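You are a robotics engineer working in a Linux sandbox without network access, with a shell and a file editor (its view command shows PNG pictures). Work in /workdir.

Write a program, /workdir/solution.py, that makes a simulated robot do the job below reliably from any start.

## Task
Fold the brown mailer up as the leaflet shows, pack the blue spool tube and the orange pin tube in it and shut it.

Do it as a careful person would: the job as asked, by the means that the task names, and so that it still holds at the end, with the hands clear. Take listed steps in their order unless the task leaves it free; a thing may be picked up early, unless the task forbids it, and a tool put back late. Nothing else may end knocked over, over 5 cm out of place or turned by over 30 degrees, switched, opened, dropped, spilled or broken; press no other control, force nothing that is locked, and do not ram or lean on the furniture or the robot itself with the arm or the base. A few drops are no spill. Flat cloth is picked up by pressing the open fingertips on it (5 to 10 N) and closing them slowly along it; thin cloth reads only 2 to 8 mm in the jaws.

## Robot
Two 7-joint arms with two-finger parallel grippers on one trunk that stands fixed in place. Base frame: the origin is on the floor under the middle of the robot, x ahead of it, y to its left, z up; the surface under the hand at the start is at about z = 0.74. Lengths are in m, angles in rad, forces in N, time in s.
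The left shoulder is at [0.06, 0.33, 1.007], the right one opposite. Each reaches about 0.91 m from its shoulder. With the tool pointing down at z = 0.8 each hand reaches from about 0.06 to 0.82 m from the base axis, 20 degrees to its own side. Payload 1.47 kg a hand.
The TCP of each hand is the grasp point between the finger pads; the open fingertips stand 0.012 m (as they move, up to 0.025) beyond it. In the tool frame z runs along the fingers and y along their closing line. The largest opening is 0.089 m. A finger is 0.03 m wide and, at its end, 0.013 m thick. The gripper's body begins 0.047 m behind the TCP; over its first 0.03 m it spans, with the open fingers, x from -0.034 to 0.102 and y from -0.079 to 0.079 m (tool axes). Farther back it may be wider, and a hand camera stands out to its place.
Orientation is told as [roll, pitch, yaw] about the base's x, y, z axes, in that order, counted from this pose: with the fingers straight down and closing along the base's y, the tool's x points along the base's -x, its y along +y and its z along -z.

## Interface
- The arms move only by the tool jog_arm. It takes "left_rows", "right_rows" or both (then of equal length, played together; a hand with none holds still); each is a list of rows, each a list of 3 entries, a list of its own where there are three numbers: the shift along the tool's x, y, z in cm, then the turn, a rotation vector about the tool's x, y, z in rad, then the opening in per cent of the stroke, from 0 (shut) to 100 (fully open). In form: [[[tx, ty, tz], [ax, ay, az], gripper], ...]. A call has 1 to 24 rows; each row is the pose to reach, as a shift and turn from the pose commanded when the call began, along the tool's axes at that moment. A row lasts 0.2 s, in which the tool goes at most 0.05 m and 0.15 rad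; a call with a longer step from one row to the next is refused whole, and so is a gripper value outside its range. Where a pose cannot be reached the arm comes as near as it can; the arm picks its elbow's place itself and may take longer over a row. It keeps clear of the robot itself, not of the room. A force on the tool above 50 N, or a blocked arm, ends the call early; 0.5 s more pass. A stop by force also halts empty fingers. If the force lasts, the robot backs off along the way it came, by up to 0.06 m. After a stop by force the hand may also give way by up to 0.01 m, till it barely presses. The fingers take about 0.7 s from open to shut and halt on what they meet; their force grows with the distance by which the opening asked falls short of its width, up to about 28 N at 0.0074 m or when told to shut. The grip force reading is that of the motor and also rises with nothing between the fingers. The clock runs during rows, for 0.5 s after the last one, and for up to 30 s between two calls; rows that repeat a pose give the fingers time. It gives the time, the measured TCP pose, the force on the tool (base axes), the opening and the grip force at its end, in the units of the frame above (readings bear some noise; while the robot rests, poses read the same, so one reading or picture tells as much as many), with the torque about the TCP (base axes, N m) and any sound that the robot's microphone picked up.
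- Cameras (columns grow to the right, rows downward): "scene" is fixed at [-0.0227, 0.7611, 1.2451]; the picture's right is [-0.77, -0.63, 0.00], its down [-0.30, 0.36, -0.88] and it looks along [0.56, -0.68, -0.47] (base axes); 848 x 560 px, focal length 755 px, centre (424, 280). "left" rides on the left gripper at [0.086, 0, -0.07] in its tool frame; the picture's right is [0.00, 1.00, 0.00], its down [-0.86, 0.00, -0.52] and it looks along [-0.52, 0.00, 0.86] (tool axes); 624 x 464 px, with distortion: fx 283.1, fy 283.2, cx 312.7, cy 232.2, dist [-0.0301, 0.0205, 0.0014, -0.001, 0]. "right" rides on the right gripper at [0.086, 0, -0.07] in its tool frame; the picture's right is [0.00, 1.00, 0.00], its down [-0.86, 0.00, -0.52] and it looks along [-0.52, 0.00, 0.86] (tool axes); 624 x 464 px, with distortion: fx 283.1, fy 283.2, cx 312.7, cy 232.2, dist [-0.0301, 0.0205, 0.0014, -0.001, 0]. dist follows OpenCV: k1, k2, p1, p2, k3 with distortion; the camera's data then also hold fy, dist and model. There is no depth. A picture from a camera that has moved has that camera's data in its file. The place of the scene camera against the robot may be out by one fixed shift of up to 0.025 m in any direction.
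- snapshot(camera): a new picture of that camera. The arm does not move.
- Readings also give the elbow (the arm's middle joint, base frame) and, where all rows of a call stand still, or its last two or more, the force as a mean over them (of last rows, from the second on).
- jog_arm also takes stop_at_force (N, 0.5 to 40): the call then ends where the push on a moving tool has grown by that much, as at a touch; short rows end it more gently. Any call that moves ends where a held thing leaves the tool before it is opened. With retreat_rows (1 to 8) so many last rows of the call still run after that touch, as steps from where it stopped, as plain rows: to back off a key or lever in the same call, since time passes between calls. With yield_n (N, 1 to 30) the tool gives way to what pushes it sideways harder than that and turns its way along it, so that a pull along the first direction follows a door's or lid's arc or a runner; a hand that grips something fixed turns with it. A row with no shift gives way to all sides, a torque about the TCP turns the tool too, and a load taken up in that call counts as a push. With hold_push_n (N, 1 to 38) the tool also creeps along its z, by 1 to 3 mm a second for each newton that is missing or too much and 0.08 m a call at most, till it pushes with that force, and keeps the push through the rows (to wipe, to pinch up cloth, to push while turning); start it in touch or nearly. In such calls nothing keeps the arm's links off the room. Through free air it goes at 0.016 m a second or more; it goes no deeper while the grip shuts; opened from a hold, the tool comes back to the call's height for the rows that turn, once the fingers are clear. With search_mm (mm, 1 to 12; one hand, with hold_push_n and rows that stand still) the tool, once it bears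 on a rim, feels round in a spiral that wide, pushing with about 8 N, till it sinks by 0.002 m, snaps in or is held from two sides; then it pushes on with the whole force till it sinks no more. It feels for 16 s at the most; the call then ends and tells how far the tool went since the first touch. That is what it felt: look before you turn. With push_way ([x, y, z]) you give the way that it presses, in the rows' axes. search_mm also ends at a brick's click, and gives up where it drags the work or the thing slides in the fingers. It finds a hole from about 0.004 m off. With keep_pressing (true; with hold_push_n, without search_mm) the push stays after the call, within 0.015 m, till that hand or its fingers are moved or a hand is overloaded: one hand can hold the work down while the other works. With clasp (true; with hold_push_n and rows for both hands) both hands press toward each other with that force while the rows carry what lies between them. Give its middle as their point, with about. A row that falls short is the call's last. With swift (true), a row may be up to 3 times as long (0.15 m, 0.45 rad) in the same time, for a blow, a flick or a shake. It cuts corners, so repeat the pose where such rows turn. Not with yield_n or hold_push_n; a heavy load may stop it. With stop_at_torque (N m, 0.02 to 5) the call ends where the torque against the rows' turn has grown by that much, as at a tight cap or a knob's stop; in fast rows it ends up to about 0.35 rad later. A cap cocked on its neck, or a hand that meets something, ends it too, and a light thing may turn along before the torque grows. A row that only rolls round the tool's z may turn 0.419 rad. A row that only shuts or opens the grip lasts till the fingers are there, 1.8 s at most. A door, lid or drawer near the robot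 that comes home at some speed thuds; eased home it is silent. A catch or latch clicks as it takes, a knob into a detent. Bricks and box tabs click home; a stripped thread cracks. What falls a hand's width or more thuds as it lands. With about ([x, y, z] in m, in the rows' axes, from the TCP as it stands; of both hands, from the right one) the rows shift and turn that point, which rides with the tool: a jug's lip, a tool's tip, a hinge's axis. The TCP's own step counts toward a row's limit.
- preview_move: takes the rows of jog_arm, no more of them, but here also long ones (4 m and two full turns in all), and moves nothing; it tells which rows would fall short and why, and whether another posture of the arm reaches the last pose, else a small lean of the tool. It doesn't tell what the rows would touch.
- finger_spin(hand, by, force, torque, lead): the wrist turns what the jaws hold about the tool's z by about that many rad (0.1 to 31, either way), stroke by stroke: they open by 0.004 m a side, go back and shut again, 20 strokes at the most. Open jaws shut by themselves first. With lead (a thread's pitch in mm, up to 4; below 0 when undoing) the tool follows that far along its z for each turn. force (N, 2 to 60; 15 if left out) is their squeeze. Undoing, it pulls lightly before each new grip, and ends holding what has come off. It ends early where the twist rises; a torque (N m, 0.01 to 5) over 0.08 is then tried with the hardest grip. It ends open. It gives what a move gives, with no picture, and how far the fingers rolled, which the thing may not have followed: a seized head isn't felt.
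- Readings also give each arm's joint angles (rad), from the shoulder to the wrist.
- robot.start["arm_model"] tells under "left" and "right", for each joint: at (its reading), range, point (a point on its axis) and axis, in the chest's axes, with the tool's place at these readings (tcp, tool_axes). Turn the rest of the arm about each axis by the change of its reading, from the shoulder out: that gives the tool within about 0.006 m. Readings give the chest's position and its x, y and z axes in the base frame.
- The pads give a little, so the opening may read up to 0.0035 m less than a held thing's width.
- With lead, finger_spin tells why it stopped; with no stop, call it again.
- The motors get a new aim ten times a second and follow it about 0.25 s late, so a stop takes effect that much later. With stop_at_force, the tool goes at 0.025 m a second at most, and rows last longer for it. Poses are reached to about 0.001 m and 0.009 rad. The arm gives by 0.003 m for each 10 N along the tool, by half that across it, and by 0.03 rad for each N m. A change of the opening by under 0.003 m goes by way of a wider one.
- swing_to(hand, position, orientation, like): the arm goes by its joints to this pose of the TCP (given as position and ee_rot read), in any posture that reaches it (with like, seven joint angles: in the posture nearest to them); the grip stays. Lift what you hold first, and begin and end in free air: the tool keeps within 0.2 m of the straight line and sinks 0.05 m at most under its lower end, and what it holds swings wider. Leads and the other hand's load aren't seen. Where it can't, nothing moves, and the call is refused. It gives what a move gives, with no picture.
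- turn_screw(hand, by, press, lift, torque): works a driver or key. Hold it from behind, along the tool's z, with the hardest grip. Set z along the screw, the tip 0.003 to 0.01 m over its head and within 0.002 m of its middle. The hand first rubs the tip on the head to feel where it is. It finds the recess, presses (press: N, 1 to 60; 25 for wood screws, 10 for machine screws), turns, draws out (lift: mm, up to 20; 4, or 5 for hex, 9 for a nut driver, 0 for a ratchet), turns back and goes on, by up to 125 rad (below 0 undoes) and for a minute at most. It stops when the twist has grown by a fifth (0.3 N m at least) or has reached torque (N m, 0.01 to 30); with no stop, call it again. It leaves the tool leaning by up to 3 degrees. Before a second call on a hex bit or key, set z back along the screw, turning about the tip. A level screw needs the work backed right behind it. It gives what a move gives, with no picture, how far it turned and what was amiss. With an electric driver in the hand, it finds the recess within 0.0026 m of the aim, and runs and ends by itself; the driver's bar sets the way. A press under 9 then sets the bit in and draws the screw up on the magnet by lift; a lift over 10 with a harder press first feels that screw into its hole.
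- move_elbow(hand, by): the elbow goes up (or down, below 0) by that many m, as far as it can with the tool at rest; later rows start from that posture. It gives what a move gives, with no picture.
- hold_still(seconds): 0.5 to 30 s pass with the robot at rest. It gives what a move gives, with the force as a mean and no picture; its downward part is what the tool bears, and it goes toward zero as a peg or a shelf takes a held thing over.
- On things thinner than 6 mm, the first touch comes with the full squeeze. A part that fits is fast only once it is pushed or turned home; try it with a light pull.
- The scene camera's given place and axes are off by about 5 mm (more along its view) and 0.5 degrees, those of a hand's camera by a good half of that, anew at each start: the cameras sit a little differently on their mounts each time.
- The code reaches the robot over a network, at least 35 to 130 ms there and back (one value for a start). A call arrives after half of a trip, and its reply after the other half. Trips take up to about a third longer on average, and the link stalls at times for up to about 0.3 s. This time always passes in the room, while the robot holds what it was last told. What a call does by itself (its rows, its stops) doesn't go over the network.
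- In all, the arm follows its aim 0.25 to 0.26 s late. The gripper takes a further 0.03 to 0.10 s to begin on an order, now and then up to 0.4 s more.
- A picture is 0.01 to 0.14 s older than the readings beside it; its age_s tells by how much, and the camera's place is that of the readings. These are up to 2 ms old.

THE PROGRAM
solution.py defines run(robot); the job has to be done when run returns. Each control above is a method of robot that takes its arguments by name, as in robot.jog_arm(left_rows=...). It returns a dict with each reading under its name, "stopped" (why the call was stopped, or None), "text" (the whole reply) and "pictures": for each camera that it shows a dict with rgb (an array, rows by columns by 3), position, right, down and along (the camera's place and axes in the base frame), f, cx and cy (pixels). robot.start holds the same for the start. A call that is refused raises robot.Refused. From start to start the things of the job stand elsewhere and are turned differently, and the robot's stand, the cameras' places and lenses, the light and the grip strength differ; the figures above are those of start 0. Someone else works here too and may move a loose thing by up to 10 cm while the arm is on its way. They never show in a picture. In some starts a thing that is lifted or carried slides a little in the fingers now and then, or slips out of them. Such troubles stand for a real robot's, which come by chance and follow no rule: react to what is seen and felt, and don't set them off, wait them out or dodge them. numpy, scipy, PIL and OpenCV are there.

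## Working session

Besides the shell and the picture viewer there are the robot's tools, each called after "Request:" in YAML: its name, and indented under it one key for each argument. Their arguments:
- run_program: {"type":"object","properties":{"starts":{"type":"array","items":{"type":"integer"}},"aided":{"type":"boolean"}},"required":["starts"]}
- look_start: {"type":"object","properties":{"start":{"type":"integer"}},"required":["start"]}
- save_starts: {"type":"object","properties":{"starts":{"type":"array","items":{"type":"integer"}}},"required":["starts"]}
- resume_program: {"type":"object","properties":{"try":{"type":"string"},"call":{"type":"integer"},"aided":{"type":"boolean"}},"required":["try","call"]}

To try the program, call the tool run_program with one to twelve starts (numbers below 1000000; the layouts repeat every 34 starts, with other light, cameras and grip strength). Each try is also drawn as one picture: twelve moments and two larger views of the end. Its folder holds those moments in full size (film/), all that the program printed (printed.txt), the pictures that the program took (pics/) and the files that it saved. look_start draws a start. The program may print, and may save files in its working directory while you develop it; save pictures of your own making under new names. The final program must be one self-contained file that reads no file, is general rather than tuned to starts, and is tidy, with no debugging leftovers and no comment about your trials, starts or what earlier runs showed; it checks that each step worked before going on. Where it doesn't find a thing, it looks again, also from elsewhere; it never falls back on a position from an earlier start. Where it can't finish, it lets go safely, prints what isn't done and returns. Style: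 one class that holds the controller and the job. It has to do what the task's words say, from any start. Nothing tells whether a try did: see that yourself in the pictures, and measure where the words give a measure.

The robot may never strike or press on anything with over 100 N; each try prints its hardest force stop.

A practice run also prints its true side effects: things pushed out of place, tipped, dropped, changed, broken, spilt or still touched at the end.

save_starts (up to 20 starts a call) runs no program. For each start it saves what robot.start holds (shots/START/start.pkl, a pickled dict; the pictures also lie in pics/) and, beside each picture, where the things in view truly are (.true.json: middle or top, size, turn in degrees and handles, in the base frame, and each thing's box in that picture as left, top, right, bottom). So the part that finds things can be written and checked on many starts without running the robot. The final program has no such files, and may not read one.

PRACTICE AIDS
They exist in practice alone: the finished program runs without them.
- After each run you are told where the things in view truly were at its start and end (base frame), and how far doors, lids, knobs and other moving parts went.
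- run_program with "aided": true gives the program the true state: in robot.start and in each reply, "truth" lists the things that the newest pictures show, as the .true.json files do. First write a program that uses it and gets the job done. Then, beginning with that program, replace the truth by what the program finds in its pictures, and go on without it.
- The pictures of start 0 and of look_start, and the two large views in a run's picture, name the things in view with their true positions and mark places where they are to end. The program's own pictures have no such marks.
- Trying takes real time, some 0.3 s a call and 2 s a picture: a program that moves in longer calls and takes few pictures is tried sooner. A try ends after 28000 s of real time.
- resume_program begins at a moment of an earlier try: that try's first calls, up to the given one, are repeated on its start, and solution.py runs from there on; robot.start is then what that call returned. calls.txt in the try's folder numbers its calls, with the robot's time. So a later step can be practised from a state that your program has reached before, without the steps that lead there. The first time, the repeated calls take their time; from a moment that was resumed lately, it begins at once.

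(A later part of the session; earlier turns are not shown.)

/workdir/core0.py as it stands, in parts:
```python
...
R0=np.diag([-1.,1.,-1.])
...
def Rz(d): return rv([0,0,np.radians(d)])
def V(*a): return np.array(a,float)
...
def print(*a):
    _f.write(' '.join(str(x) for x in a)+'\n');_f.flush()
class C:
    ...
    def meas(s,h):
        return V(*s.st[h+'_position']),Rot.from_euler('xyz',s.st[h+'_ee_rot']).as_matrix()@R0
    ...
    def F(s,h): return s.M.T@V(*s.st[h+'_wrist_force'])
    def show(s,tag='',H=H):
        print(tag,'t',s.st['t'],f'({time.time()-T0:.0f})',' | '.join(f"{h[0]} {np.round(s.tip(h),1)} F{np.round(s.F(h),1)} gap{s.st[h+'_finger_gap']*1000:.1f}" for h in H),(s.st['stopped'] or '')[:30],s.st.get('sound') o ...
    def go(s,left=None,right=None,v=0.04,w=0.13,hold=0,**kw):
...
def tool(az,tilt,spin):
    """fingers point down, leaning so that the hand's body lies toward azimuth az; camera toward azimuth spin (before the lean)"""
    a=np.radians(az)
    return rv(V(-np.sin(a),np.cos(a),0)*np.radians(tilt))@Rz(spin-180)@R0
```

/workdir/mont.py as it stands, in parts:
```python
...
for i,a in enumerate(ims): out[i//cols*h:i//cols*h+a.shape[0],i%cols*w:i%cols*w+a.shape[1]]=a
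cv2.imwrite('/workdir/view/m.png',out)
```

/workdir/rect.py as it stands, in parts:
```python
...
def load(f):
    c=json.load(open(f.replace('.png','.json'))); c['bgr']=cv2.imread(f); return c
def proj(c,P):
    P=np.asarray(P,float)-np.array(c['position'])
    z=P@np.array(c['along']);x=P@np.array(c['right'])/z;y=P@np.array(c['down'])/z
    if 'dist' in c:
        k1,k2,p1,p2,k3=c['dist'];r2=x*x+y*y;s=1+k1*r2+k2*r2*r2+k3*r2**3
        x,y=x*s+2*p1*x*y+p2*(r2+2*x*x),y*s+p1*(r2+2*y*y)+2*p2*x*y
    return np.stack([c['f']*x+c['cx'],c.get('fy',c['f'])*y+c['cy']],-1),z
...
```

Request:
resume_program:
  try: "016_start19"
  call: 6
  aided: true

```text
start 19: the program ran to its end; ended at 59 s after 34 calls; force stops 0; side effects: sample box is still touched; picture: runs/019_start19/film.png
truly, at the start (base frame, m): brown mailer middle [0.553, 0.042, 0.741], turned -106.0 degrees; blue spool tube middle [0.466, 0.258, 0.753], turned 15.0 degrees; brown mailer inside top [0.557, 0.04, 0.743], turned -106.0 degrees; orange pin tube middle [0.441, -0.249, 0.753], turned -149.0 degrees; brown mailer left front ear middle [0.505, 0.166, 0.741], turned to -0.0 degrees (shut 90.0, open 0.0); brown mailer left inner wall middle [0.602, 0.218, 0.741], turned to -0.0 degrees (shut 90.0, open 0.0); brown mailer left wall top middle [0.593, 0.187, 0.741], turned to -0.0 degrees (shut 90.0, open 0.0); brown mailer left outer wall middle [0.584, 0.155, 0.741], turned to -0.0 degrees (shut 90.0, open 0.0); brown mailer front wall middle [0.475, 0.063, 0.741], turned to 0.0 degrees (shut 90.0, open 0.0); brown mailer left back ear middle [0.658, 0.124, 0.741], turned to 0.0 degrees (shut 90.0, open 0.0); brown mailer right front ear middle [0.447, -0.041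, 0.741], turned to -0.0 degrees (shut 90.0, open 0.0); brown mailer right inner wall middle [0.503, -0.135, 0.741], turned to -0.0 degrees (shut 90.0, open 0.0); brown mailer right wall top middle [0.512, -0.104, 0.741], turned to -0.0 degrees (shut 90.0, open 0.0); brown mailer right outer wall middle [0.521, -0.072, 0.741], turned to -0.0 degrees (shut 90.0, open 0.0); brown mailer back wall middle [0.631, 0.02, 0.741], turned to -0.0 degrees (shut 90.0, open 0.0); brown mailer left lid wing middle [0.734, 0.093, 0.741], turned to 0.0 degrees (shut 90.0, open 0.0)
truly, at the end (base frame, m): brown mailer middle [0.41, -0.003, 0.741], turned -92.0 degrees; blue spool tube middle [0.466, 0.258, 0.753], turned 15.0 degrees; brown mailer inside top [0.414, -0.003, 0.743], turned -92.0 degrees; orange pin tube middle [0.441, -0.249, 0.753], turned -149.0 degrees; brown mailer back wall middle [0.491, -0.007, 0.742], turned to 0.2 degrees (shut 90.0, open 0.0); brown mailer front wall middle [0.352, -0.001, 0.77], turned to 76.5 degrees (shut 90.0, open 0.0); brown mailer right back ear middle [0.485, -0.114, 0.742], turned to 0.1 degrees (shut 90.0, open 0.0); brown mailer right outer wall middle [0.405, -0.121, 0.742], turned to 0.1 degrees (shut 90.0, open 0.0); brown mailer right front ear middle [0.345, -0.108, 0.768], turned to -8.0 degrees (shut 90.0, open 0.0); brown mailer lid middle [0.57, -0.01, 0.742], turned to -0.0 degrees (shut 90.0, open 0.0); brown mailer left back ear middle [0.494, 0.101, 0.742], turned to 0.1 degrees (shut 90.0, open 0.0); brown mailer right wall top middle [0.404, -0.154, 0.742], turned to 0.5 degrees (shut 90.0, open 0.0); brown mailer left outer wall middle [0.415, 0.115, 0.742], turned to 0.1 degrees (shut 90.0, open 0.0); brown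 mailer right lid wing middle [0.567, -0.108, 0.742], turned to 0.0 degrees (shut 90.0, open 0.0); brown mailer left front ear middle [0.353, 0.106, 0.768], turned to -8.0 degrees (shut 90.0, open 0.0); brown mailer right inner wall middle [0.403, -0.186, 0.742], turned to -0.0 degrees (shut 90.0, open 0.0)
truly, parts that move: brown mailer left front ear turns from 90 (shut) to 0 (open) degrees: -0 at the start, -24.5 to 0.1 on the way, -8 at the end; brown mailer left inner wall turns from 90 (shut) to 0 (open) degrees: -0 at the start, -0 to -0 on the way, -0 at the end; brown mailer left wall top turns from 90 (shut) to 0 (open) degrees: -0 at the start, -0 to 0.4 on the way, 0.4 at the end; brown mailer left outer wall turns from 90 (shut) to 0 (open) degrees: -0 at the start, -0 to 1.4 on the way, 0.1 at the end; brown mailer front wall turns from 90 (shut) to 0 (open) degrees: 0 at the start, 0 to 145.6 on the way, 76.5 at the end; brown mailer left back ear turns from 90 (shut) to 0 (open) degrees: 0 at the start, 0 to 0.1 on the way, 0.1 at the end; brown mailer right front ear turns from 90 (shut) to 0 (open) degrees: -0 at the start, -24.5 to -0 on the way, -8 at the end; brown mailer right inner wall turns from 90 (shut) to 0 (open) degrees: -0 at the start, -0 to -0 on the way, -0 at the end
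```

```bash
cd /workdir && cat $(ls -dt runs/* | head -1)/log.txt
```

```text
pre t 18.1 (13) l [23.2 25.7 31.5] F[ 0.2  0.5 -0.5] gap0.0 | r [  37.1 -135.8   23. ] F[ 0.2 -0.6 -0.2] gap0.0  
SNAP  left [0.406, -0.001, 0.742] -93.0 0 
hold2 t 20.6 (21) l [25.4 26.7 10. ] F[-5.4 -3.1 17.7] gap0.0 | r [  38.2 -135.5  -21.8] F[0.6 0.3 0.2] gap0.0  
SNAP  left [0.407, -0.002, 0.741] -93.0 0 
20 t 23.1 (30) l [24.7 27.8 11.6] F[-3.4 -1.2 21. ] gap0.0 | r [  37.8 -113.5    9.9] F[ 0.8 -2.6 -1.9] gap0.0  
SNAP 20 right [0.409, -0.003, 0.747] -93.0 6 bw=6.5 fw=9.7
rel t 24.7 (37) l [24.7 27.4 10. ] F[-3.  -1.5 17.6] gap0.0 | r [  37.8 -115.8  -12.2] F[ 0.7 -3.7  0. ] gap0.0  
SNAP rel right [0.409, -0.003, 0.741] -93.0 0 fw=5.6
40 t 27.4 (47) l [25.  28.7 11.7] F[-3.3  0.8 18.7] gap0.0 | r [  38.1 -106.4   26.1] F[ 1.9 -7.1 -0.4] gap0.0  
SNAP 40 right [0.41, -0.003, 0.748] -92.0 8 bw=7.7 fw=23.1 low=1.4 row=1.4
rel t 29.4 (54) l [25.  28.3 10.1] F[-1.8  0.9 15.8] gap0.0 | r [  36.1 -114.1  -10.5] F[ 0.1 -3.2  0.9] gap0.0  
SNAP rel right [0.41, -0.003, 0.741] -92.0 0 fw=9.1
65 t 32.5 (63) l [24.9 28.7 10.9] F[-2.   0.9 17.5] gap0.0 | r [ 37.3 -87.2  40.7] F[ 1.4 -3.5 -1. ] gap0.0  
SNAP 65 right [0.41, -0.003, 0.746] -92.0 5 bw=4.6 fw=54.7 row=1.1
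rel t 34.7 (70) l [25.  28.4 10. ] F[-0.7  1.1 15.2] gap0.0 | r [  37.1 -113.4  -11.7] F[0.5 0.3 0.7] gap0.0  
SNAP rel right [0.41, -0.003, 0.741] -92.0 0 fw=26.1
90 t 38.4 (81) l [25.1 28.5 10.1] F[-0.6  2.1 15.4] gap0.0 | r [ 37.8 -64.2  46.1] F[ 0.2 -2.4 -0.4] gap0.0  
SNAP 90 right [0.41, -0.003, 0.742] -92.0 0 fw=88.6
rel t 40.5 (89) l [25.1 28.5 10. ] F[-2.   1.3 15.1] gap0.0 | r [  35.7 -113.1   10.4] F[0.1 0.8 0.5] gap0.0  
SNAP rel right [0.41, -0.003, 0.741] -92.0 0 fw=45.1
120 t 44.3 (101) l [25.1 28.5 10. ] F[-1.3  1.6 14.4] gap0.0 | r [ 35.7 -38.9  41.2] F[-0.2 -3.2  0.3] gap0.0  
SNAP 120 right [0.41, -0.003, 0.741] -92.0 0 fw=118.0
rel t 46.4 (108) l [25.1 28.5 10. ] F[-0.9  1.8 15. ] gap0.0 | r [ 37.5 -98.   32.7] F[-0.9  0.1 -0.6] gap0.0  
SNAP rel right [0.41, -0.003, 0.741] -92.0 0 fw=61.5
150 t 50.1 (121) l [25.1 28.6  9.9] F[-0.5  1.  14.8] gap0.0 | r [ 35.7 -19.7  24.8] F[ 1.3 -6.   7.5] gap0.0  
SNAP 150 right [0.41, -0.003, 0.741] -92.0 0 fw=145.6 lfe=-24.5 rfe=-24.5
rel t 52.2 (130) l [25.2 28.5 10. ] F[-1.4  2.  15.8] gap0.0 | r [ 37.4 -74.8  45.7] F[-0.1 -0.7  0.8] gap0.0  
SNAP rel right [0.41, -0.003, 0.741] -92.0 0 fw=78.2 lfe=-8.0 rfe=-8.0
SNAP rel right [0.41, -0.003, 0.741] -92.0 0 fw=76.5 lfe=-8.0 rfe=-8.0
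SNAP later right [0.41, -0.003, 0.741] -92.0 0 fw=76.5 lfe=-8.0 rfe=-8.0
SNAP  scene [0.41, -0.003, 0.741] -92.0 0 fw=76.5 lfe=-8.0 rfe=-8.0
```

```bash
cd /workdir
python3 - <<'EOF'
import json,glob,numpy as np
edge={}
for k in (0,1,4,5,8,12,14,15,17,19,22,25,27,28,32):edge[k]=.34
for k in (2,7,11,13,24,30):edge[k]=.39
for k in (3,6,9,10,20,21,23,26,29,31,33):edge[k]=.44
for i in range(34):
    T={}
    for f in glob.glob(f'shots/{i}/pics/*.true.json'):
        d=json.load(open(f));d=d if isinstance(d,list) else d.get('things',d)
        for x in d:T[x['name']]=x
    def g(n):
        x=T.get(n)
        return '(%.2f %5.2f %4.0f)'%(x['centre'][0],x['centre'][1],x['yaw']) if x else '       --        '
    print(i,edge.get(i),g('brown mailer'),g('blue spool tube'),g('orange pin tube'),[n for n in T if 'mailer' not in n and 'tube' not in n])
EOF
cat kin.py; cat rect.py
```

```text
0 0.34 (0.44  0.13 -102) (0.38  0.39  134) (0.48 -0.12  177) []
1 0.34 (0.48  0.06 -120) (0.53  0.26 -127) (0.50 -0.29  -79) []
2 0.39 (0.58  0.02  -50) (0.56  0.27  165) (0.51 -0.32  107) []
3 0.44 (0.61 -0.04 -122) (0.55  0.29   88) (0.61 -0.27  -28) []
4 0.34 (0.56  0.26  161) (0.49  0.52 -145) (0.44 -0.20 -101) []
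5 0.34 (0.59  0.07  -49) (0.54  0.47  179) (0.42 -0.26  -50) []
6 0.44 (0.61  0.11  -74) (0.63  0.32   95) (0.76 -0.18 -105) []
7 0.39 (0.57 -0.06 -115) (0.54  0.31   25) (0.47 -0.34  138) []
8 0.34 (0.56 -0.10   25) (0.45  0.25  -50) (0.45 -0.42  174) []
9 0.44 (0.60 -0.08  -53) (0.60  0.28   77) (0.77 -0.43  138) []
10 0.44 (0.66  0.18  157) (0.61  0.51   26) (0.54 -0.30  -39) []
11 0.39 (0.57 -0.18 -107) (0.51  0.04   95) (0.62 -0.41   29) []
12 0.34 (0.59 -0.03 -135) (0.42  0.17  112) (0.52 -0.29 -111) []
13 0.39 (0.59  0.04 -144) (0.53  0.41  -89) (0.50 -0.25   63) []
14 0.34 (0.49 -0.03  -88) (0.48  0.26   66) (0.42 -0.44  117) []
15 0.34 (0.46  0.20 -125) (0.54  0.43 -149) (0.48 -0.14  -25) []
16 None (0.55  0.00  -35) (0.53  0.36    9) (0.36 -0.09 -127) []
17 0.34 (0.52  0.14 -104) (0.43  0.31   46) (0.62 -0.14  121) []
18 None (0.52 -0.01  -11) (0.48  0.33 -106) (0.41 -0.32 -159) []
19 0.34 (0.55  0.04 -106) (0.47  0.26   15) (0.44 -0.25 -149) []
20 0.44 (0.60 -0.10  -59) (0.62  0.27  -70) (0.82 -0.21  -99) []
21 0.44 (0.60  0.15 -121) (0.55  0.38  -23) (0.66 -0.26  -72) []
22 0.34 (0.47  0.18 -119) (0.41  0.41  -59) (0.48 -0.34  -20) ['leaflet']
23 0.44 (0.58  0.02  -33) (0.77  0.31  -18) (0.54 -0.25   92) []
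24 0.39 (0.54 -0.06  -97) (0.51  0.25  137) (0.64 -0.27 -138) []
25 0.34 (0.51 -0.01  -81) (0.51  0.35 -176) (0.49 -0.27   28) []
26 0.44 (0.62  0.00  -95) (0.56  0.28  141) (0.71 -0.23  136) []
27 0.34 (0.46 -0.04  -99) (0.46  0.31  -50) (0.50 -0.28  155) []
28 0.34 (0.53 -0.06  -67) (0.52  0.22   68) (0.42 -0.25 -115) []
29 0.44 (0.63  0.24 -102) (0.53  0.40  -97) (0.65 -0.18  -54) []
30 0.39 (0.53 -0.00 -140) (0.53  0.35 -156) (0.69 -0.28  -79) []
31 0.44 (0.62 -0.08 -109) (0.70  0.32  -22) (0.64 -0.43  119) []
32 0.34 (0.60  0.01  -35) (0.44  0.29 -159) (0.62 -0.16  -39) []
33 0.44 (0.60  0.01  -96) (0.79  0.29  -19) (0.72 -0.22   21) []
import numpy as np
from scipy.spatial.transform import Rotation as Rot
LO=np.array([-3.054,-2.024,-3.054,-0.052,-3.054,-1.658,-3.054]);HI=np.array([3.054,2.059,3.054,3.159,3.054,3.106,3.054])
OFF=np.array([[0,0,0],[0,0,0],[0,0,.293],[.0525,0,0],[-.0775,0,.3425],[0,0,0],[-.076,0,.097]])
def rz(a):c,s=np.cos(a),np.sin(a);return np.array([[c,-s,0],[s,c,0],[0,0,1.]])
def ry(a):c,s=np.cos(a),np.sin(a);return np.array([[c,0,s],[0,1.,0],[-s,0,c]])
def fk(h,q):
    sg=-1 if h=='left' else 1
    p=np.array([.06,-.33*sg,1.007]);R=np.eye(3);P=[];A=[];Rs=[]
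    for j in range(7):
        p=p+R@OFF[j];P.append(p)
        A.append(R[:,1] if j%2 else R[:,2]*sg)
        R=R@(ry(q[j]) if j%2 else rz(sg*q[j]));Rs.append(R)
    return p+R[:,2]*.1498,R@np.diag([-1.,-1,1]),np.array(P),np.array(A),Rs
def ik(h,p,R,q,n=60,k=0.3):
    q=np.array(q,float)
    for i in range(n):
        t,Q,P,A,_=fk(h,q)
        e=np.r_[p-t,0.3*Rot.from_matrix(R@Q.T).as_rotvec()]
        J=np.vstack([np.cross(A,t-P).T,0.3*A.T])
        Ji=J.T@np.linalg.inv(J@J.T+1e-5*np.eye(6))
        g=np.zeros(7);g[2]=-q[2]*k
        d=Ji@e+(np.eye(7)-Ji@J)@g
        d*=min(1,0.3/(abs(d).max()+1e-9));q=np.clip(q+d,LO,HI)
        if abs(d).max()<2e-4:break
    t,Q,P,A,_=fk(h,q)
    return q,np.linalg.norm(p-t)+0.3*Rot.from_matrix(R@Q.T).magnitude()
if __name__=='__main__':
    print(fk('left',[-1.159, -0.319, 0.913, 2.185, 0.274, 1.169, 2.761])[:2],fk('right',[0.492, 0.003, 0.098, 1.883, 0.0, 1.255, -2.552])[:2])
import cv2,json,numpy as np
def load(f):
    c=json.load(open(f.replace('.png','.json'))); c['bgr']=cv2.imread(f); return c
def proj(c,P):
    P=np.asarray(P,float)-np.array(c['position'])
    z=P@np.array(c['along']);x=P@np.array(c['right'])/z;y=P@np.array(c['down'])/z
    if 'dist' in c:
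        k1,k2,p1,p2,k3=c['dist'];r2=x*x+y*y;s=1+k1*r2+k2*r2*r2+k3*r2**3
        x,y=x*s+2*p1*x*y+p2*(r2+2*x*x),y*s+p1*(r2+2*y*y)+2*p2*x*y
    return np.stack([c['f']*x+c['cx'],c.get('fy',c['f'])*y+c['cy']],-1),z
def ortho(c,cen,yaw,xr,yr,z,res):
    xs=np.arange(xr[0],xr[1],res);ys=np.arange(yr[1],yr[0],-res)
    X,Y=np.meshgrid(xs,ys);a=np.radians(yaw)
    P=np.stack([cen[0]+X*np.cos(a)-Y*np.sin(a),cen[1]+X*np.sin(a)+Y*np.cos(a),X*0+z],-1)
    uv,d=proj(c,P);uv[d<0.01]=-10
    return cv2.remap(c['bgr'],uv[...,0].astype('f4'),uv[...,1].astype('f4'),cv2.INTER_CUBIC)
```

```bash
cd /workdir && cat > e8.py <<'EOF'
def run(robot):
    s=C(robot)
    c=robot.start['pictures']['scene'];cp=V(*c['position']);al=V(*c['along']);dn=V(*c['down']);rt=V(*c['right'])
    p=cp+al*0.55+dn*0.07
    R=np.stack([-al,np.cross(dn,-al),dn],1)
    for g in (100,50,0):
        s.go((p,R,g),hold=3);s.r.snapshot(camera='scene');print(s.st['left_position'],s.st['left_ee_rot'],s.st['left_finger_gap'])
    s.go((p,R@Rz(90),0),hold=3);s.r.snapshot(camera='scene');print(s.st['left_position'],s.st['left_ee_rot'],s.st['left_finger_gap'])
EOF
cat core0.py e8.py > solution.py
```

```text
(no output)
```

Request:
run_program:
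  starts: [25]
  aided: true

```text
start 25: the program ran to its end; ended at 8 s after 8 calls; force stops 0; side effects: none; picture: runs/020_start25/film.png
truly, at the start (base frame, m): brown mailer middle [0.514, -0.014, 0.741], turned -81.0 degrees; blue spool tube middle [0.513, 0.349, 0.753], turned -176.0 degrees; brown mailer inside top [0.518, -0.013, 0.743], turned -81.0 degrees; orange pin tube middle [0.488, -0.274, 0.753], turned 28.0 degrees; brown mailer left inner wall middle [0.485, 0.166, 0.741], turned to -0.0 degrees (shut 90.0, open 0.0); brown mailer left wall top middle [0.49, 0.135, 0.741], turned to -0.0 degrees (shut 90.0, open 0.0); brown mailer left back ear middle [0.576, 0.105, 0.741], turned to 0.0 degrees (shut 90.0, open 0.0); brown mailer left outer wall middle [0.495, 0.102, 0.741], turned to -0.0 degrees (shut 90.0, open 0.0); brown mailer left lid wing middle [0.657, 0.109, 0.741], turned to 0.0 degrees (shut 90.0, open 0.0); brown mailer right front ear middle [0.453, -0.133, 0.741], turned to -0.0 degrees (shut 90.0, open 0.0); brown mailer right wall top middle [0.539, -0.163, 0.741], turned to -0.0 degrees (shut 90.0, open 0.0); brown mailer right outer wall middle [0.534, -0.131, 0.741], turned to -0.0 degrees (shut 90.0, open 0.0); brown mailer right inner wall middle [0.544, -0.195, 0.741], turned to -0.0 degrees (shut 90.0, open 0.0); brown mailer front wall middle [0.435, -0.027, 0.741], turned to 0.0 degrees (shut 90.0, open 0.0); brown mailer left front ear middle [0.419, 0.079, 0.741], turned to -0.0 degrees (shut 90.0, open 0.0); brown mailer back wall middle [0.595, -0.001, 0.741], turned to -0.0 degrees (shut 90.0, open 0.0)
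truly, at the end (base frame, m): brown mailer middle [0.514, -0.014, 0.741], turned -81.0 degrees; blue spool tube middle [0.513, 0.349, 0.753], turned -176.0 degrees; brown mailer inside top [0.518, -0.013, 0.743], turned -81.0 degrees; orange pin tube middle [0.488, -0.274, 0.753], turned 28.0 degrees; brown mailer left inner wall middle [0.485, 0.166, 0.741], turned to -0.0 degrees (shut 90.0, open 0.0); brown mailer left wall top middle [0.49, 0.135, 0.741], turned to -0.0 degrees (shut 90.0, open 0.0); brown mailer left front ear middle [0.419, 0.079, 0.741], turned to -0.0 degrees (shut 90.0, open 0.0); brown mailer left outer wall middle [0.495, 0.102, 0.741], turned to -0.0 degrees (shut 90.0, open 0.0); brown mailer right front ear middle [0.453, -0.133, 0.741], turned to -0.0 degrees (shut 90.0, open 0.0); brown mailer right wall top middle [0.539, -0.163, 0.741], turned to -0.0 degrees (shut 90.0, open 0.0); brown mailer right outer wall middle [0.534, -0.131, 0.741], turned to -0.0 degrees (shut 90.0, open 0.0); brown mailer right inner wall middle [0.544, -0.195, 0.741], turned to -0.0 degrees (shut 90.0, open 0.0); brown mailer front wall middle [0.435, -0.027, 0.741], turned to 0.0 degrees (shut 90.0, open 0.0); brown mailer left back ear middle [0.576, 0.105, 0.741], turned to 0.0 degrees (shut 90.0, open 0.0); brown mailer right back ear middle [0.61, -0.107, 0.741], turned to 0.0 degrees (shut 90.0, open 0.0); brown mailer back wall middle [0.595, -0.001, 0.741], turned to -0.0 degrees (shut 90.0, open 0.0)
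truly, parts that move: brown mailer left inner wall turns from 90 (shut) to 0 (open) degrees: -0 at the start, -0 to -0 on the way, -0 at the end; brown mailer left wall top turns from 90 (shut) to 0 (open) degrees: -0 at the start, -0 to -0 on the way, -0 at the end; brown mailer left back ear turns from 90 (shut) to 0 (open) degrees: 0 at the start, 0 to 0 on the way, 0 at the end; brown mailer left outer wall turns from 90 (shut) to 0 (open) degrees: -0 at the start, -0 to -0 on the way, -0 at the end; brown mailer left lid wing turns from 90 (shut) to 0 (open) degrees: 0 at the start, 0 to 0 on the way, 0 at the end; brown mailer right front ear turns from 90 (shut) to 0 (open) degrees: -0 at the start, -0 to -0 on the way, -0 at the end; brown mailer right wall top turns from 90 (shut) to 0 (open) degrees: -0 at the start, -0 to -0 on the way, -0 at the end; brown mailer right outer wall turns from 90 (shut) to 0 (open) degrees: -0 at the start, -0 to -0 on the way, -0 at the end
```

```bash
cd /workdir && D=$(ls -dt runs/* | head -1); cat $D/log.txt; ls $D/pics
```

```text
[0.3643, 0.3206, 0.8806] [-0.002, 0.346, -1.171] 0.0888
[0.3643, 0.3206, 0.8806] [-0.002, 0.346, -1.171] 0.0439
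[0.3643, 0.3206, 0.8806] [-0.002, 0.346, -1.171] 0.0004
   >> ['left hand out of reach, approached as far as the arm can: row 2 (row 2: joint 2, 7 at its end (1 is at the shoulder); short by 0.001 m and 0.087 rad)']
[0.3639, 0.3191, 0.8814] [-0.054, 0.338, -1.323] 0.0004
000_left.json
000_left.png
000_right.json
000_right.png
000_scene.json
000_scene.png
002_scene.json
002_scene.png
004_scene.json
004_scene.png
006_scene.json
006_scene.png
008_scene.json
008_scene.png
```

```bash
cd /workdir && cat > /tmp/g.py <<'EOF'
import sys;sys.path.insert(0,'/workdir')
from rect import *
from scipy.spatial.transform import Rotation as Rot
D='runs/020_start25/pics/'
R=Rot.from_euler('xyz',[-0.002,0.346,-1.171]).as_matrix()@np.diag([-1.,1,-1]);p=np.array([0.3643,0.3206,0.8806])
out=[]
for n in ('002','004','006'):
    c=load(D+n+'_scene.png')
    res=0.4;ys=np.arange(-90,90,res);zs=np.arange(-190,40,res)
    Y,Z=np.meshgrid(ys,zs);P=p+(np.stack([Y*0+12,-Y,Z],-1)/1000)@R.T
    uv,d=proj(c,P);im=cv2.remap(c['bgr'],uv[...,0].astype('f4'),uv[...,1].astype('f4'),cv2.INTER_CUBIC)
    im=(255*(im/255.)**0.55).astype('u1')
    for y in range(-80,81,20):
        cv2.line(im,(int((y+90)/res),0),(int((y+90)/res),600),(0,200,255),1);cv2.putText(im,str(y),(int((y+90)/res),12),0,.4,(0,0,255))
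    for z in range(-180,41,20):
        cv2.line(im,(0,int((z+190)/res)),(500,int((z+190)/res)),(0,200,255),1);cv2.putText(im,str(z),(0,int((z+190)/res)),0,.4,(0,0,255))
    out.append(im)
cv2.imwrite('view/m.png',np.hstack(out))
EOF
python3 /tmp/g.py
```

```text
(no output)
```

View /workdir/view/m.png

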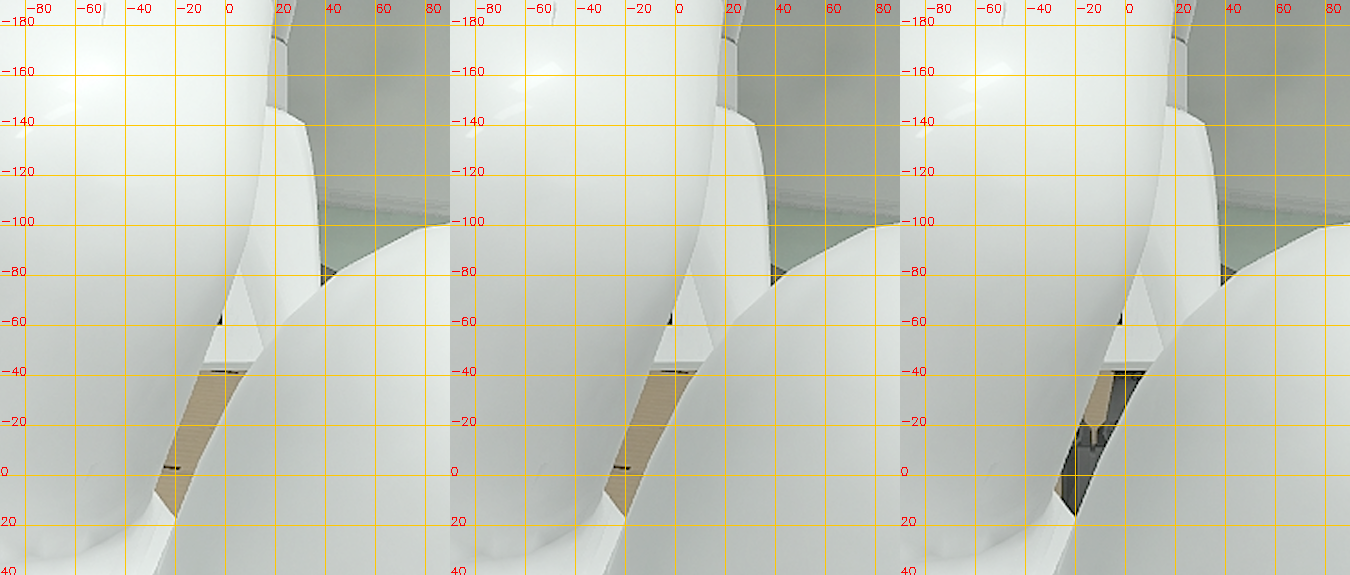

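```bash
cd /workdir && cat > e8.py <<'EOF'
def run(robot):
    s=C(robot)
    c=robot.start['pictures']['scene'];cp=V(*c['position'])
    p=V(0.52,0.36,0.98);d=p-cp;a=np.degrees(np.arctan2(d[1],d[0]))
    R=Rz(a)@R0
    for g in (100,50,0):
        s.go((p,R,g),hold=3);s.r.snapshot(camera='scene');print(s.st['left_position'],s.st['left_ee_rot'],s.st['left_finger_gap'])
    s.go((p,Rz(90)@R,0),hold=3);s.r.snapshot(camera='scene');print(s.st['left_position'],s.st['left_ee_rot'],s.st['left_finger_gap'])
EOF
cat core0.py e8.py > solution.py
```

```text
(no output)
```

Request:
run_program:
  starts: [0]

```text
start 0: the program ran to its end; ended at 12 s after 8 calls; force stops 0; side effects: none; picture: runs/021_start0/film.png
truly, at the start (base frame, m): brown mailer middle [0.44, 0.126, 0.742], turned -102.0 degrees; blue spool tube middle [0.382, 0.394, 0.753], turned 134.0 degrees; brown mailer inside top [0.444, 0.125, 0.743], turned -102.0 degrees; orange pin tube middle [0.481, -0.125, 0.753], turned 177.0 degrees; brown mailer left inner wall middle [0.478, 0.305, 0.742], turned to 0.1 degrees (shut 90.0, open 0.0); brown mailer left wall top middle [0.471, 0.273, 0.742], turned to -0.2 degrees (shut 90.0, open 0.0); brown mailer right inner wall middle [0.403, -0.053, 0.742], turned to 0.1 degrees (shut 90.0, open 0.0); brown mailer left outer wall middle [0.464, 0.241, 0.742], turned to -0.4 degrees (shut 90.0, open 0.0); brown mailer right wall top middle [0.409, -0.022, 0.742], turned to 0.1 degrees (shut 90.0, open 0.0); brown mailer right back ear middle [0.496, 0.004, 0.742], turned to 0.8 degrees (shut 90.0, open 0.0); brown mailer right outer wall middle [0.416, 0.01, 0.741], turned to 0.4 degrees (shut 90.0, open 0.0); brown mailer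 left front ear middle [0.384, 0.247, 0.742], turned to -0.0 degrees (shut 90.0, open 0.0); brown mailer left back ear middle [0.54, 0.215, 0.742], turned to -0.0 degrees (shut 90.0, open 0.0); brown mailer right lid wing middle [0.577, -0.004, 0.742], turned to 0.5 degrees (shut 90.0, open 0.0); brown mailer right front ear middle [0.34, 0.037, 0.742], turned to 0.6 degrees (shut 90.0, open 0.0); brown mailer back wall middle [0.52, 0.109, 0.742], turned to -0.0 degrees (shut 90.0, open 0.0)
truly, at the end (base frame, m): brown mailer middle [0.447, 0.125, 0.742], turned -102.0 degrees; blue spool tube middle [0.382, 0.394, 0.753], turned 134.0 degrees; brown mailer inside top [0.451, 0.124, 0.743], turned -102.0 degrees; orange pin tube middle [0.481, -0.125, 0.753], turned 177.0 degrees; brown mailer left inner wall middle [0.484, 0.304, 0.742], turned to 0.1 degrees (shut 90.0, open 0.0); brown mailer left wall top middle [0.477, 0.272, 0.742], turned to -0.2 degrees (shut 90.0, open 0.0); brown mailer left outer wall middle [0.471, 0.24, 0.742], turned to -0.6 degrees (shut 90.0, open 0.0); brown mailer left back ear middle [0.546, 0.214, 0.743], turned to -0.0 degrees (shut 90.0, open 0.0); brown mailer right inner wall middle [0.41, -0.055, 0.742], turned to 0.1 degrees (shut 90.0, open 0.0); brown mailer right wall top middle [0.416, -0.023, 0.741], turned to 0.0 degrees (shut 90.0, open 0.0); brown mailer right back ear middle [0.503, 0.003, 0.742], turned to 0.7 degrees (shut 90.0, open 0.0); brown mailer right outer wall middle [0.423, 0.009, 0.741], turned to 0.5 degrees (shut 90.0, open 0.0); brown mailer left front ear middle [0.391, 0.246, 0.743], turned to -0.0 degrees (shut 90.0, open 0.0); brown mailer right lid wing middle [0.584, -0.004, 0.742], turned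 to 0.5 degrees (shut 90.0, open 0.0); brown mailer left lid wing middle [0.624, 0.189, 0.743], turned to -0.0 degrees (shut 90.0, open 0.0); brown mailer right front ear middle [0.347, 0.035, 0.741], turned to 0.6 degrees (shut 90.0, open 0.0)
truly, parts that move: brown mailer left inner wall turns from 90 (shut) to 0 (open) degrees: 0.1 at the start, 0.1 to 0.2 on the way, 0.1 at the end; brown mailer left wall top turns from 90 (shut) to 0 (open) degrees: -0.2 at the start, -0.2 to -0.1 on the way, -0.2 at the end; brown mailer right inner wall turns from 90 (shut) to 0 (open) degrees: 0.1 at the start, 0.1 to 0.1 on the way, 0.1 at the end; brown mailer left outer wall turns from 90 (shut) to 0 (open) degrees: -0.4 at the start, -0.6 to -0.4 on the way, -0.6 at the end; brown mailer right wall top turns from 90 (shut) to 0 (open) degrees: 0.1 at the start, 0 to 0.1 on the way, 0 at the end; brown mailer right back ear turns from 90 (shut) to 0 (open) degrees: 0.8 at the start, 0.7 to 0.8 on the way, 0.7 at the end; brown mailer right outer wall turns from 90 (shut) to 0 (open) degrees: 0.4 at the start, 0.2 to 0.5 on the way, 0.5 at the end; brown mailer left front ear turns from 90 (shut) to 0 (open) degrees: -0 at the start, -0 to -0 on the way, -0 at the end
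```

```bash
cd /workdir && D=$(ls -dt runs/* | head -1); cat $D/log.txt; cat > /tmp/g.py <<'EOF'
import sys,glob,re;sys.path.insert(0,'/workdir')
from rect import *
from scipy.spatial.transform import Rotation as Rot
D=sys.argv[1]+'/'
L=[eval(l.replace('] [','],[').replace('] 0','],0')) for l in open(D+'log.txt') if l.startswith('[')]
out=[]
for k,n in enumerate(('002','004','006','008')):
    R=Rot.from_euler('xyz',L[k][1]).as_matrix()@np.diag([-1.,1,-1]);p=np.array(L[k][0])
    c=load(D+'pics/'+n+'_scene.png')
    res=0.45;ys=np.arange(-90,110 if k==3 else 90,res);zs=np.arange(-170,40,res)
    Y,Z=np.meshgrid(ys,zs);P=p+((np.stack([Y*0+10,-Y,Z],-1) if k<3 else np.stack([Y,Y*0,Z],-1))/1000)@R.T
    uv,d=proj(c,P);im=cv2.remap(c['bgr'],uv[...,0].astype('f4'),uv[...,1].astype('f4'),cv2.INTER_CUBIC)
    im=(255*(im/255.)**0.55).astype('u1')
    for y in range(-80,101,20):
        cv2.line(im,(int((y+90)/res),0),(int((y+90)/res),600),(0,200,255),1);cv2.putText(im,str(y),(int((y+90)/res),12),0,.4,(0,0,255))
    for z in range(-160,41,20):
        cv2.line(im,(0,int((z+170)/res)),(500,int((z+170)/res)),(0,200,255),1);cv2.putText(im,str(z),(0,int((z+170)/res)),0,.4,(0,0,255))
    out.append(im)
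cv2.imwrite('view/m.png',np.hstack(out))
EOF
python3 /tmp/g.py $D
```

```text
[0.5201, 0.36, 0.9806] [0.006, 0.0, -0.634] 0.0888
[0.5198, 0.3599, 0.9804] [0.004, 0.002, -0.634] 0.0444
[0.5198, 0.3599, 0.9805] [0.004, 0.002, -0.634] 0.0
[0.5181, 0.3611, 0.9797] [0.0, 0.002, 0.929] 0.0Traceback (most recent call last):
  File "/tmp/g.py", line 9, in <module>
    c=load(D+'pics/'+n+'_scene.png')
  File "/workdir/rect.py", line 3, in load
    c=json.load(open(f.replace('.png','.json'))); c['bgr']=cv2.imread(f); return c
                ~~~~^^^^^^^^^^^^^^^^^^^^^^^^^^^
FileNotFoundError: [Errno 2] No such file or directory: 'runs/021_start0/pics/008_scene.json'
```

View /workdir/view/m.png

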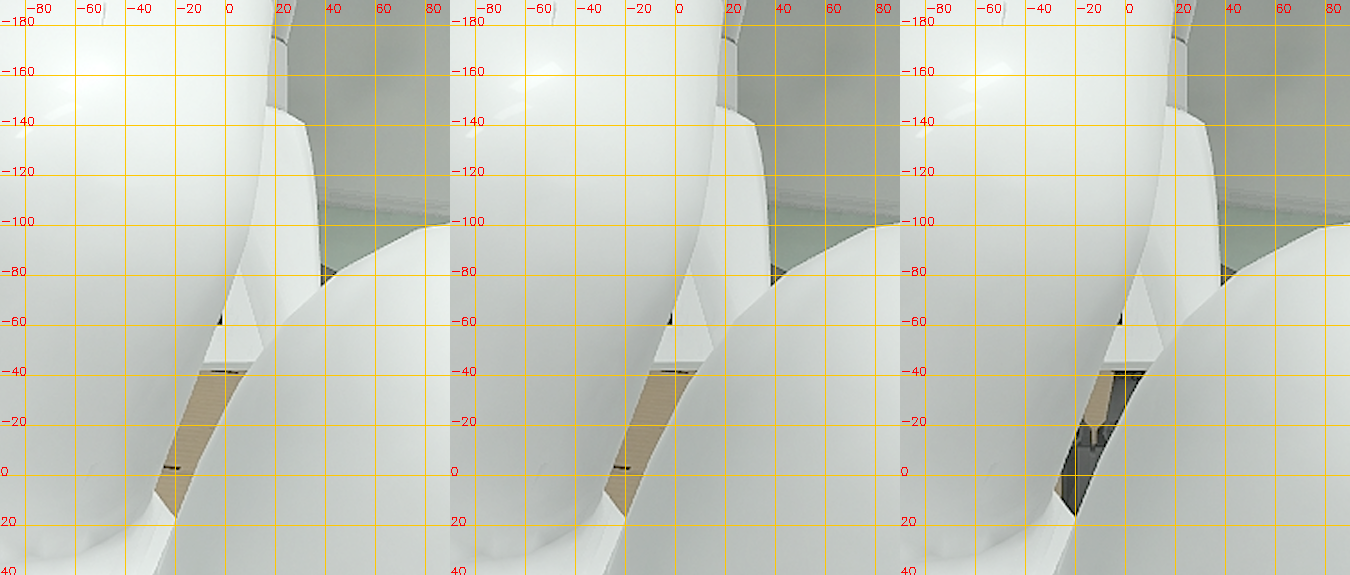

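```bash
cd /workdir && D=$(ls -dt runs/* | head -1); sed -i "s/for k,n in enumerate(('002','004','006','008')):/for k,n in enumerate([f[-13:-10] for f in sorted(glob.glob(D+'pics\/*_scene.png'))[1:]]):/" /tmp/g.py; python3 /tmp/g.py $D
```

```text
(no output)
```

View /workdir/view/m.png

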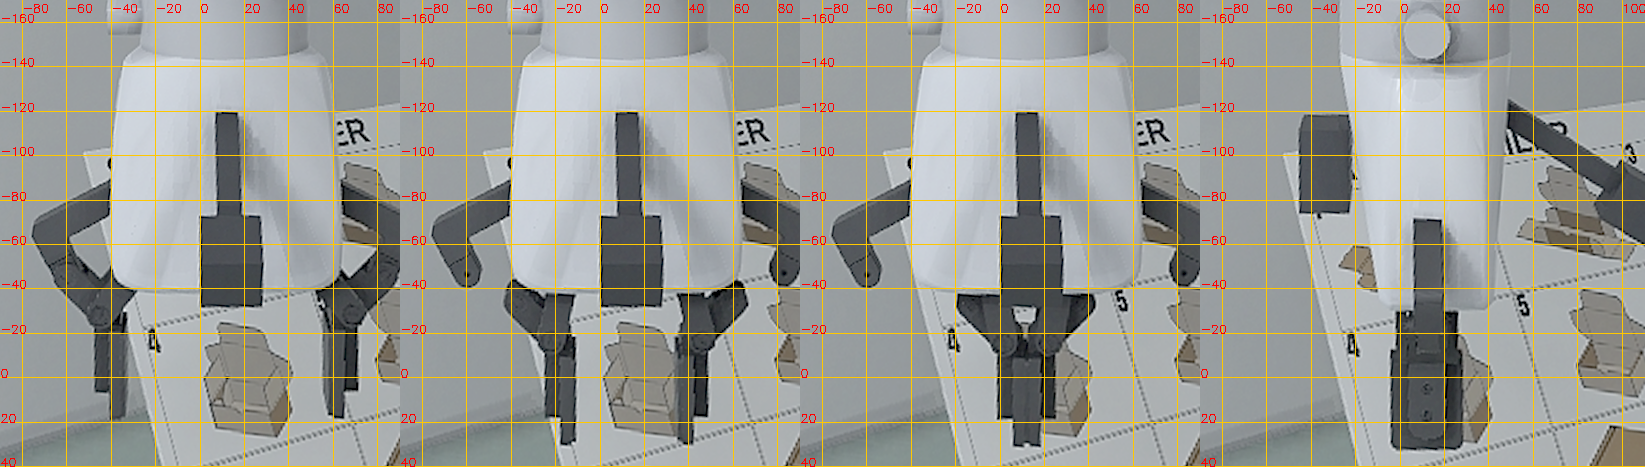

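```bash
cd /workdir
cat > geo.py <<'EOF'
import numpy as np,cv2,itertools
from scipy.spatial import ConvexHull
from scipy.spatial.transform import Rotation as Rot
import kin
R0=np.diag([-1.,1.,-1.])
def rv(v): return Rot.from_rotvec(np.asarray(v,float)).as_matrix()
def Rx(d): return rv([np.radians(d),0,0])
def Ry(d): return rv([0,np.radians(d),0])
def Rz(d): return rv([0,0,np.radians(d)])
def V(*a): return np.array(a,float)
def tipz(g):
    c=(g/100*0.0888/2-0.00894)/0.055
    return 12+55*(np.sqrt(1-c*c)-0.7643)
def tool(az,tilt,spin):
    a=np.radians(az)
    return rv(V(-np.sin(a),np.cos(a),0)*np.radians(tilt))@Rz(spin-180)@R0
def bx(x,y,z): return np.array(list(itertools.product(x,y,z)),float)
def cyl(r,z): return np.array([[r*np.cos(a),r*np.sin(a),h] for a in np.arange(0,6.28,.5236) for h in z])
class Part:
    def __init__(s,name,v,step=6):
        s.name=name;h=ConvexHull(v);s.v=v;s.tri=v[h.simplices];s.n=h.equations[:,:3];s.eq=np.unique(np.round(h.equations,4),axis=0)
        P=[]
        for a,b,c in s.tri:
            n=int(max(np.linalg.norm(a-b),np.linalg.norm(b-c),np.linalg.norm(a-c))/step)+1
            P+=[a+(b-a)*i/n+(c-a)*j/n for i in range(n+1) for j in range(n+1-i)]
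        P=np.array(P);s.p=P[np.unique(np.round(P/(step*.7)),axis=0,return_index=True)[1]];s.p=np.vstack([s.p,v])
    def sd(s,P): return (P@s.eq[:,:3].T+s.eq[:,3]).max(1)
_H={}
def hand(g):
    g=round(g)
    if g in _H:return _H[g]
    G=g*.444;t=tipz(g);L=[]
    for k in (1,-1):
        m=V(1,k,1)
        L.append(Part('tip',np.vstack([bx((-14.2,14.2),(G,G+7),(t,)),bx((-14.2,14.2),(G,G+12.7),(t-5,t-38))])*m,4))
        L.append(Part('finger',np.vstack([bx((-14,14),(G+2,G+14),(t-36,)),bx((-14,14),(G+6,G+32),(t-66,))])*m))
        L.append(Part('knuckle',np.array([[x,y,z] for x in(-7,7) for y,z in((50,-95),(50,-75),(66,-47),(76,-47),(87,-72))],float)*m))
    L.append(Part('body',np.vstack([bx((-26,26),(-50,50),(-47,)),bx((-33,33),(-52,52),(-90,)),cyl(40,(-150,)),bx((-20,20),(-48,48),(-146,))]),8))
    L.append(Part('cam',bx((-14,14),(-14,14),(-24,2))@Ry(-31).T+V(86,0,-70)))
    L.append(Part('brk',np.vstack([bx((36,),(-5,5),(-128,-116)),bx((86,),(-5,5),(-92,-80))])))
    L.append(Part('motor',bx((-58,-30),(-22,22),(-125,-80)),8))
    L.append(Part('wrist',cyl(42,(-150,-285)),12))
    _H[g]=L;return L
def pose(tip,R,g=0,off=(0,0,0)): return V(*tip)-R@(V(*off)+V(0,0,tipz(g))),R,g
def hpts(ps,skip=()):
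    p,R,g=ps;return np.vstack([q.p for q in hand(g) if q.name not in skip])@R.T+p
def dist(ps,P,skip=()):
    p,R,g=ps;Q=(P-p)@R
    return min((q.sd(Q).min(),q.name) for q in hand(g) if q.name not in skip)
def hh(a,b): return max(dist(a,hpts(b)),dist(b,hpts(a)))
EAR=[(0,3),(45,3),(49,6.5),(49,39.5),(19,57),(0,58.4)]
WING=[(0,1.5),(14,4.5),(29,13),(43,27),(52,44),(52,75),(0,93)]
def panels(A):
    """name -> (3D polygon, normal); A: angles fw,bw,lid,tuck,lfe,rfe,lbe,rbe,lw,rw,lo,lt,li,ro,rt,ri"""
    a=lambda k:A.get(k,0);out={}
    def add(n,o,R,poly): out[n]=(np.array([[x,y,0] for x,y in poly])@R.T+o,R[:,2])
    add('base',V(0,0,1.5),np.eye(3),[(-88,-51.5),(88,-51.5),(88,51.5),(-88,51.5)])
    for n,k in (('f',-1),('b',1)):
        o=V(0,51.5*k,1.5);R=Rx(k*a(n+'w'))
        add(n+'w',o,R,[(-85,0),(85,0),(85,58.4*k),(-85,58.4*k)])
        for m,j in (('l',-1),('r',1)):
            add(m+n+'e',o+R@V(85*j,0,0),R@Ry(-j*a(m+n+'e')),[(u*j,h*k) for u,h in EAR])
    o=o+R@V(0,59.1,0);R=R@Rx(a('lid'));add('lid',o,R,[(-77,0),(77,0),(77,99.4),(-77,99.4)])
    for m,j in (('l',-1),('r',1)): add(m+'w',o+R@V(77*j,0,0),R@Ry(-j*a(m+'w')),[(u*j,h) for u,h in WING])
    add('tuck',o+R@V(0,99.4,0),R@Rx(a('tuck')),[(-73.5,0),(73.5,0),(73.5,30),(66,46),(52,52),(-52,52),(-66,46),(-73.5,30)])
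    for m,j in (('l',-1),('r',1)):
        o=V(88.3*j,0,1.5);R=np.eye(3)
        for n,L,w in (('o',59,52),('t',6.7,50),('i',57.6,48)):
            R=R@Ry(-j*a(m+n));add(m+n,o,R,[(0,-w),(L*j,-w),(L*j,w),(0,w)]);o=o+R@V(L*j,0,0)
    return out
def ppts(poly,step=5):
    P=[];c=poly.mean(0)
    for a,b in zip(poly,np.roll(poly,-1,0)):
        n=int(max(np.linalg.norm(a-b),np.linalg.norm(a-c))/step)+1
        P+=[a+(b-a)*i/n+(c-a)*j/n for i in range(n+1) for j in range(0,n+1-i,2)]
    return np.array(P)
def clear(ps,A,skip=(),touch=(),lim=8):
    """list of (distance, panel, part) under lim; panels in touch ignore finger tips"""
    r=[]
    for n,(poly,nz) in panels(A).items():
        if n in skip:continue
        d,q=dist(ps,ppts(poly),('tip',) if n in touch else ())
        if d-1.5<lim:r.append((round(d-1.5,1),n,q))
    z=hpts(ps,('tip',))[:,2].min()
    if z<lim:r.append((round(z,1),'table',''))
    return sorted(r)
def draw(A,hands,views=((-90,0),(0,0),(-90,89),(-60,30)),sc=1.1,W=440,cen=(0,0,70)):
    ims=[]
    for az,el in views:
        e=Rz(az)@Ry(-el)@V(1,0,0);r=Rz(az)@V(0,1,0);u=np.cross(e,r);F=[]
        for n,(poly,nz) in panels(A).items():F.append((poly,V(90,140,190)*(.55+.45*abs(nz@V(.3,-.5,.8))),1))
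        for i,(p,R,g) in enumerate(hands):
            for q in hand(g):
                for t,n in zip(q.tri,q.n):
                    if (R@n)@e>0:F.append((t@R.T+p,(V(230,230,230) if q.name in('body','wrist') else V(110,110,110))*V(1,1-.15*i,1)*(.6+.4*(R@n)@e),0))
        im=np.full((W,W,3),255,'u1')
        for poly,c,ln in sorted(F,key=lambda f:(f[0]@e).mean()):
            q=poly-V(*cen);uv=np.stack([W/2+q@r*sc,W/2-q@u*sc],1).astype('i4')
            cv2.fillPoly(im,[uv],c.tolist())
            if ln:cv2.polylines(im,[uv],True,(0,0,0),1)
        ims.append(im)
    return np.hstack(ims)
EOF
cat > e9.py <<'EOF'
def run(robot):
    import pickle
    s=C(robot);s.o=V(0.46,0.06,0.90);s.M=Rz(-90);rng=np.random.default_rng(1);out=[]
    for RL in (tool(180,0,-90),tool(180,25,0),tool(180,20,180),tool(180,0,90)):
        s.go(s.P((-150,0,0),RL),s.P((200,0,0),tool(0,0,0)))
        s.go(s.P((-40,0,0),RL));s.show()
        for i in range(22):
            RR=tool(rng.uniform(-70,70),rng.uniform(0,35),rng.choice([-40,0,45,90,135,180,225,270]))
            y,z=rng.uniform(-50,50),rng.uniform(-20,60);p,R=s.cmd['right']
            ps=[s.P((x,y,z),RR) for x in [260]+list(np.arange(210,-20,-10))]
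            rows=[[(R.T@(q-p)*100).tolist(),Rot.from_matrix(R.T@Q).as_rotvec().tolist(),0.] for q,Q,g in ps]
            try:r=robot.preview_move(right_rows=rows)
            except Exception as e:print('ref',str(e)[:100]);continue
            if i<2:print(r)
            out.append((s.meas('left'),s.st['left_joint angles'],ps,r['text']))
    pickle.dump(out,open('prev.pkl','wb'))
EOF
cat core0.py e9.py > solution.py
```

```text
(no output)
```

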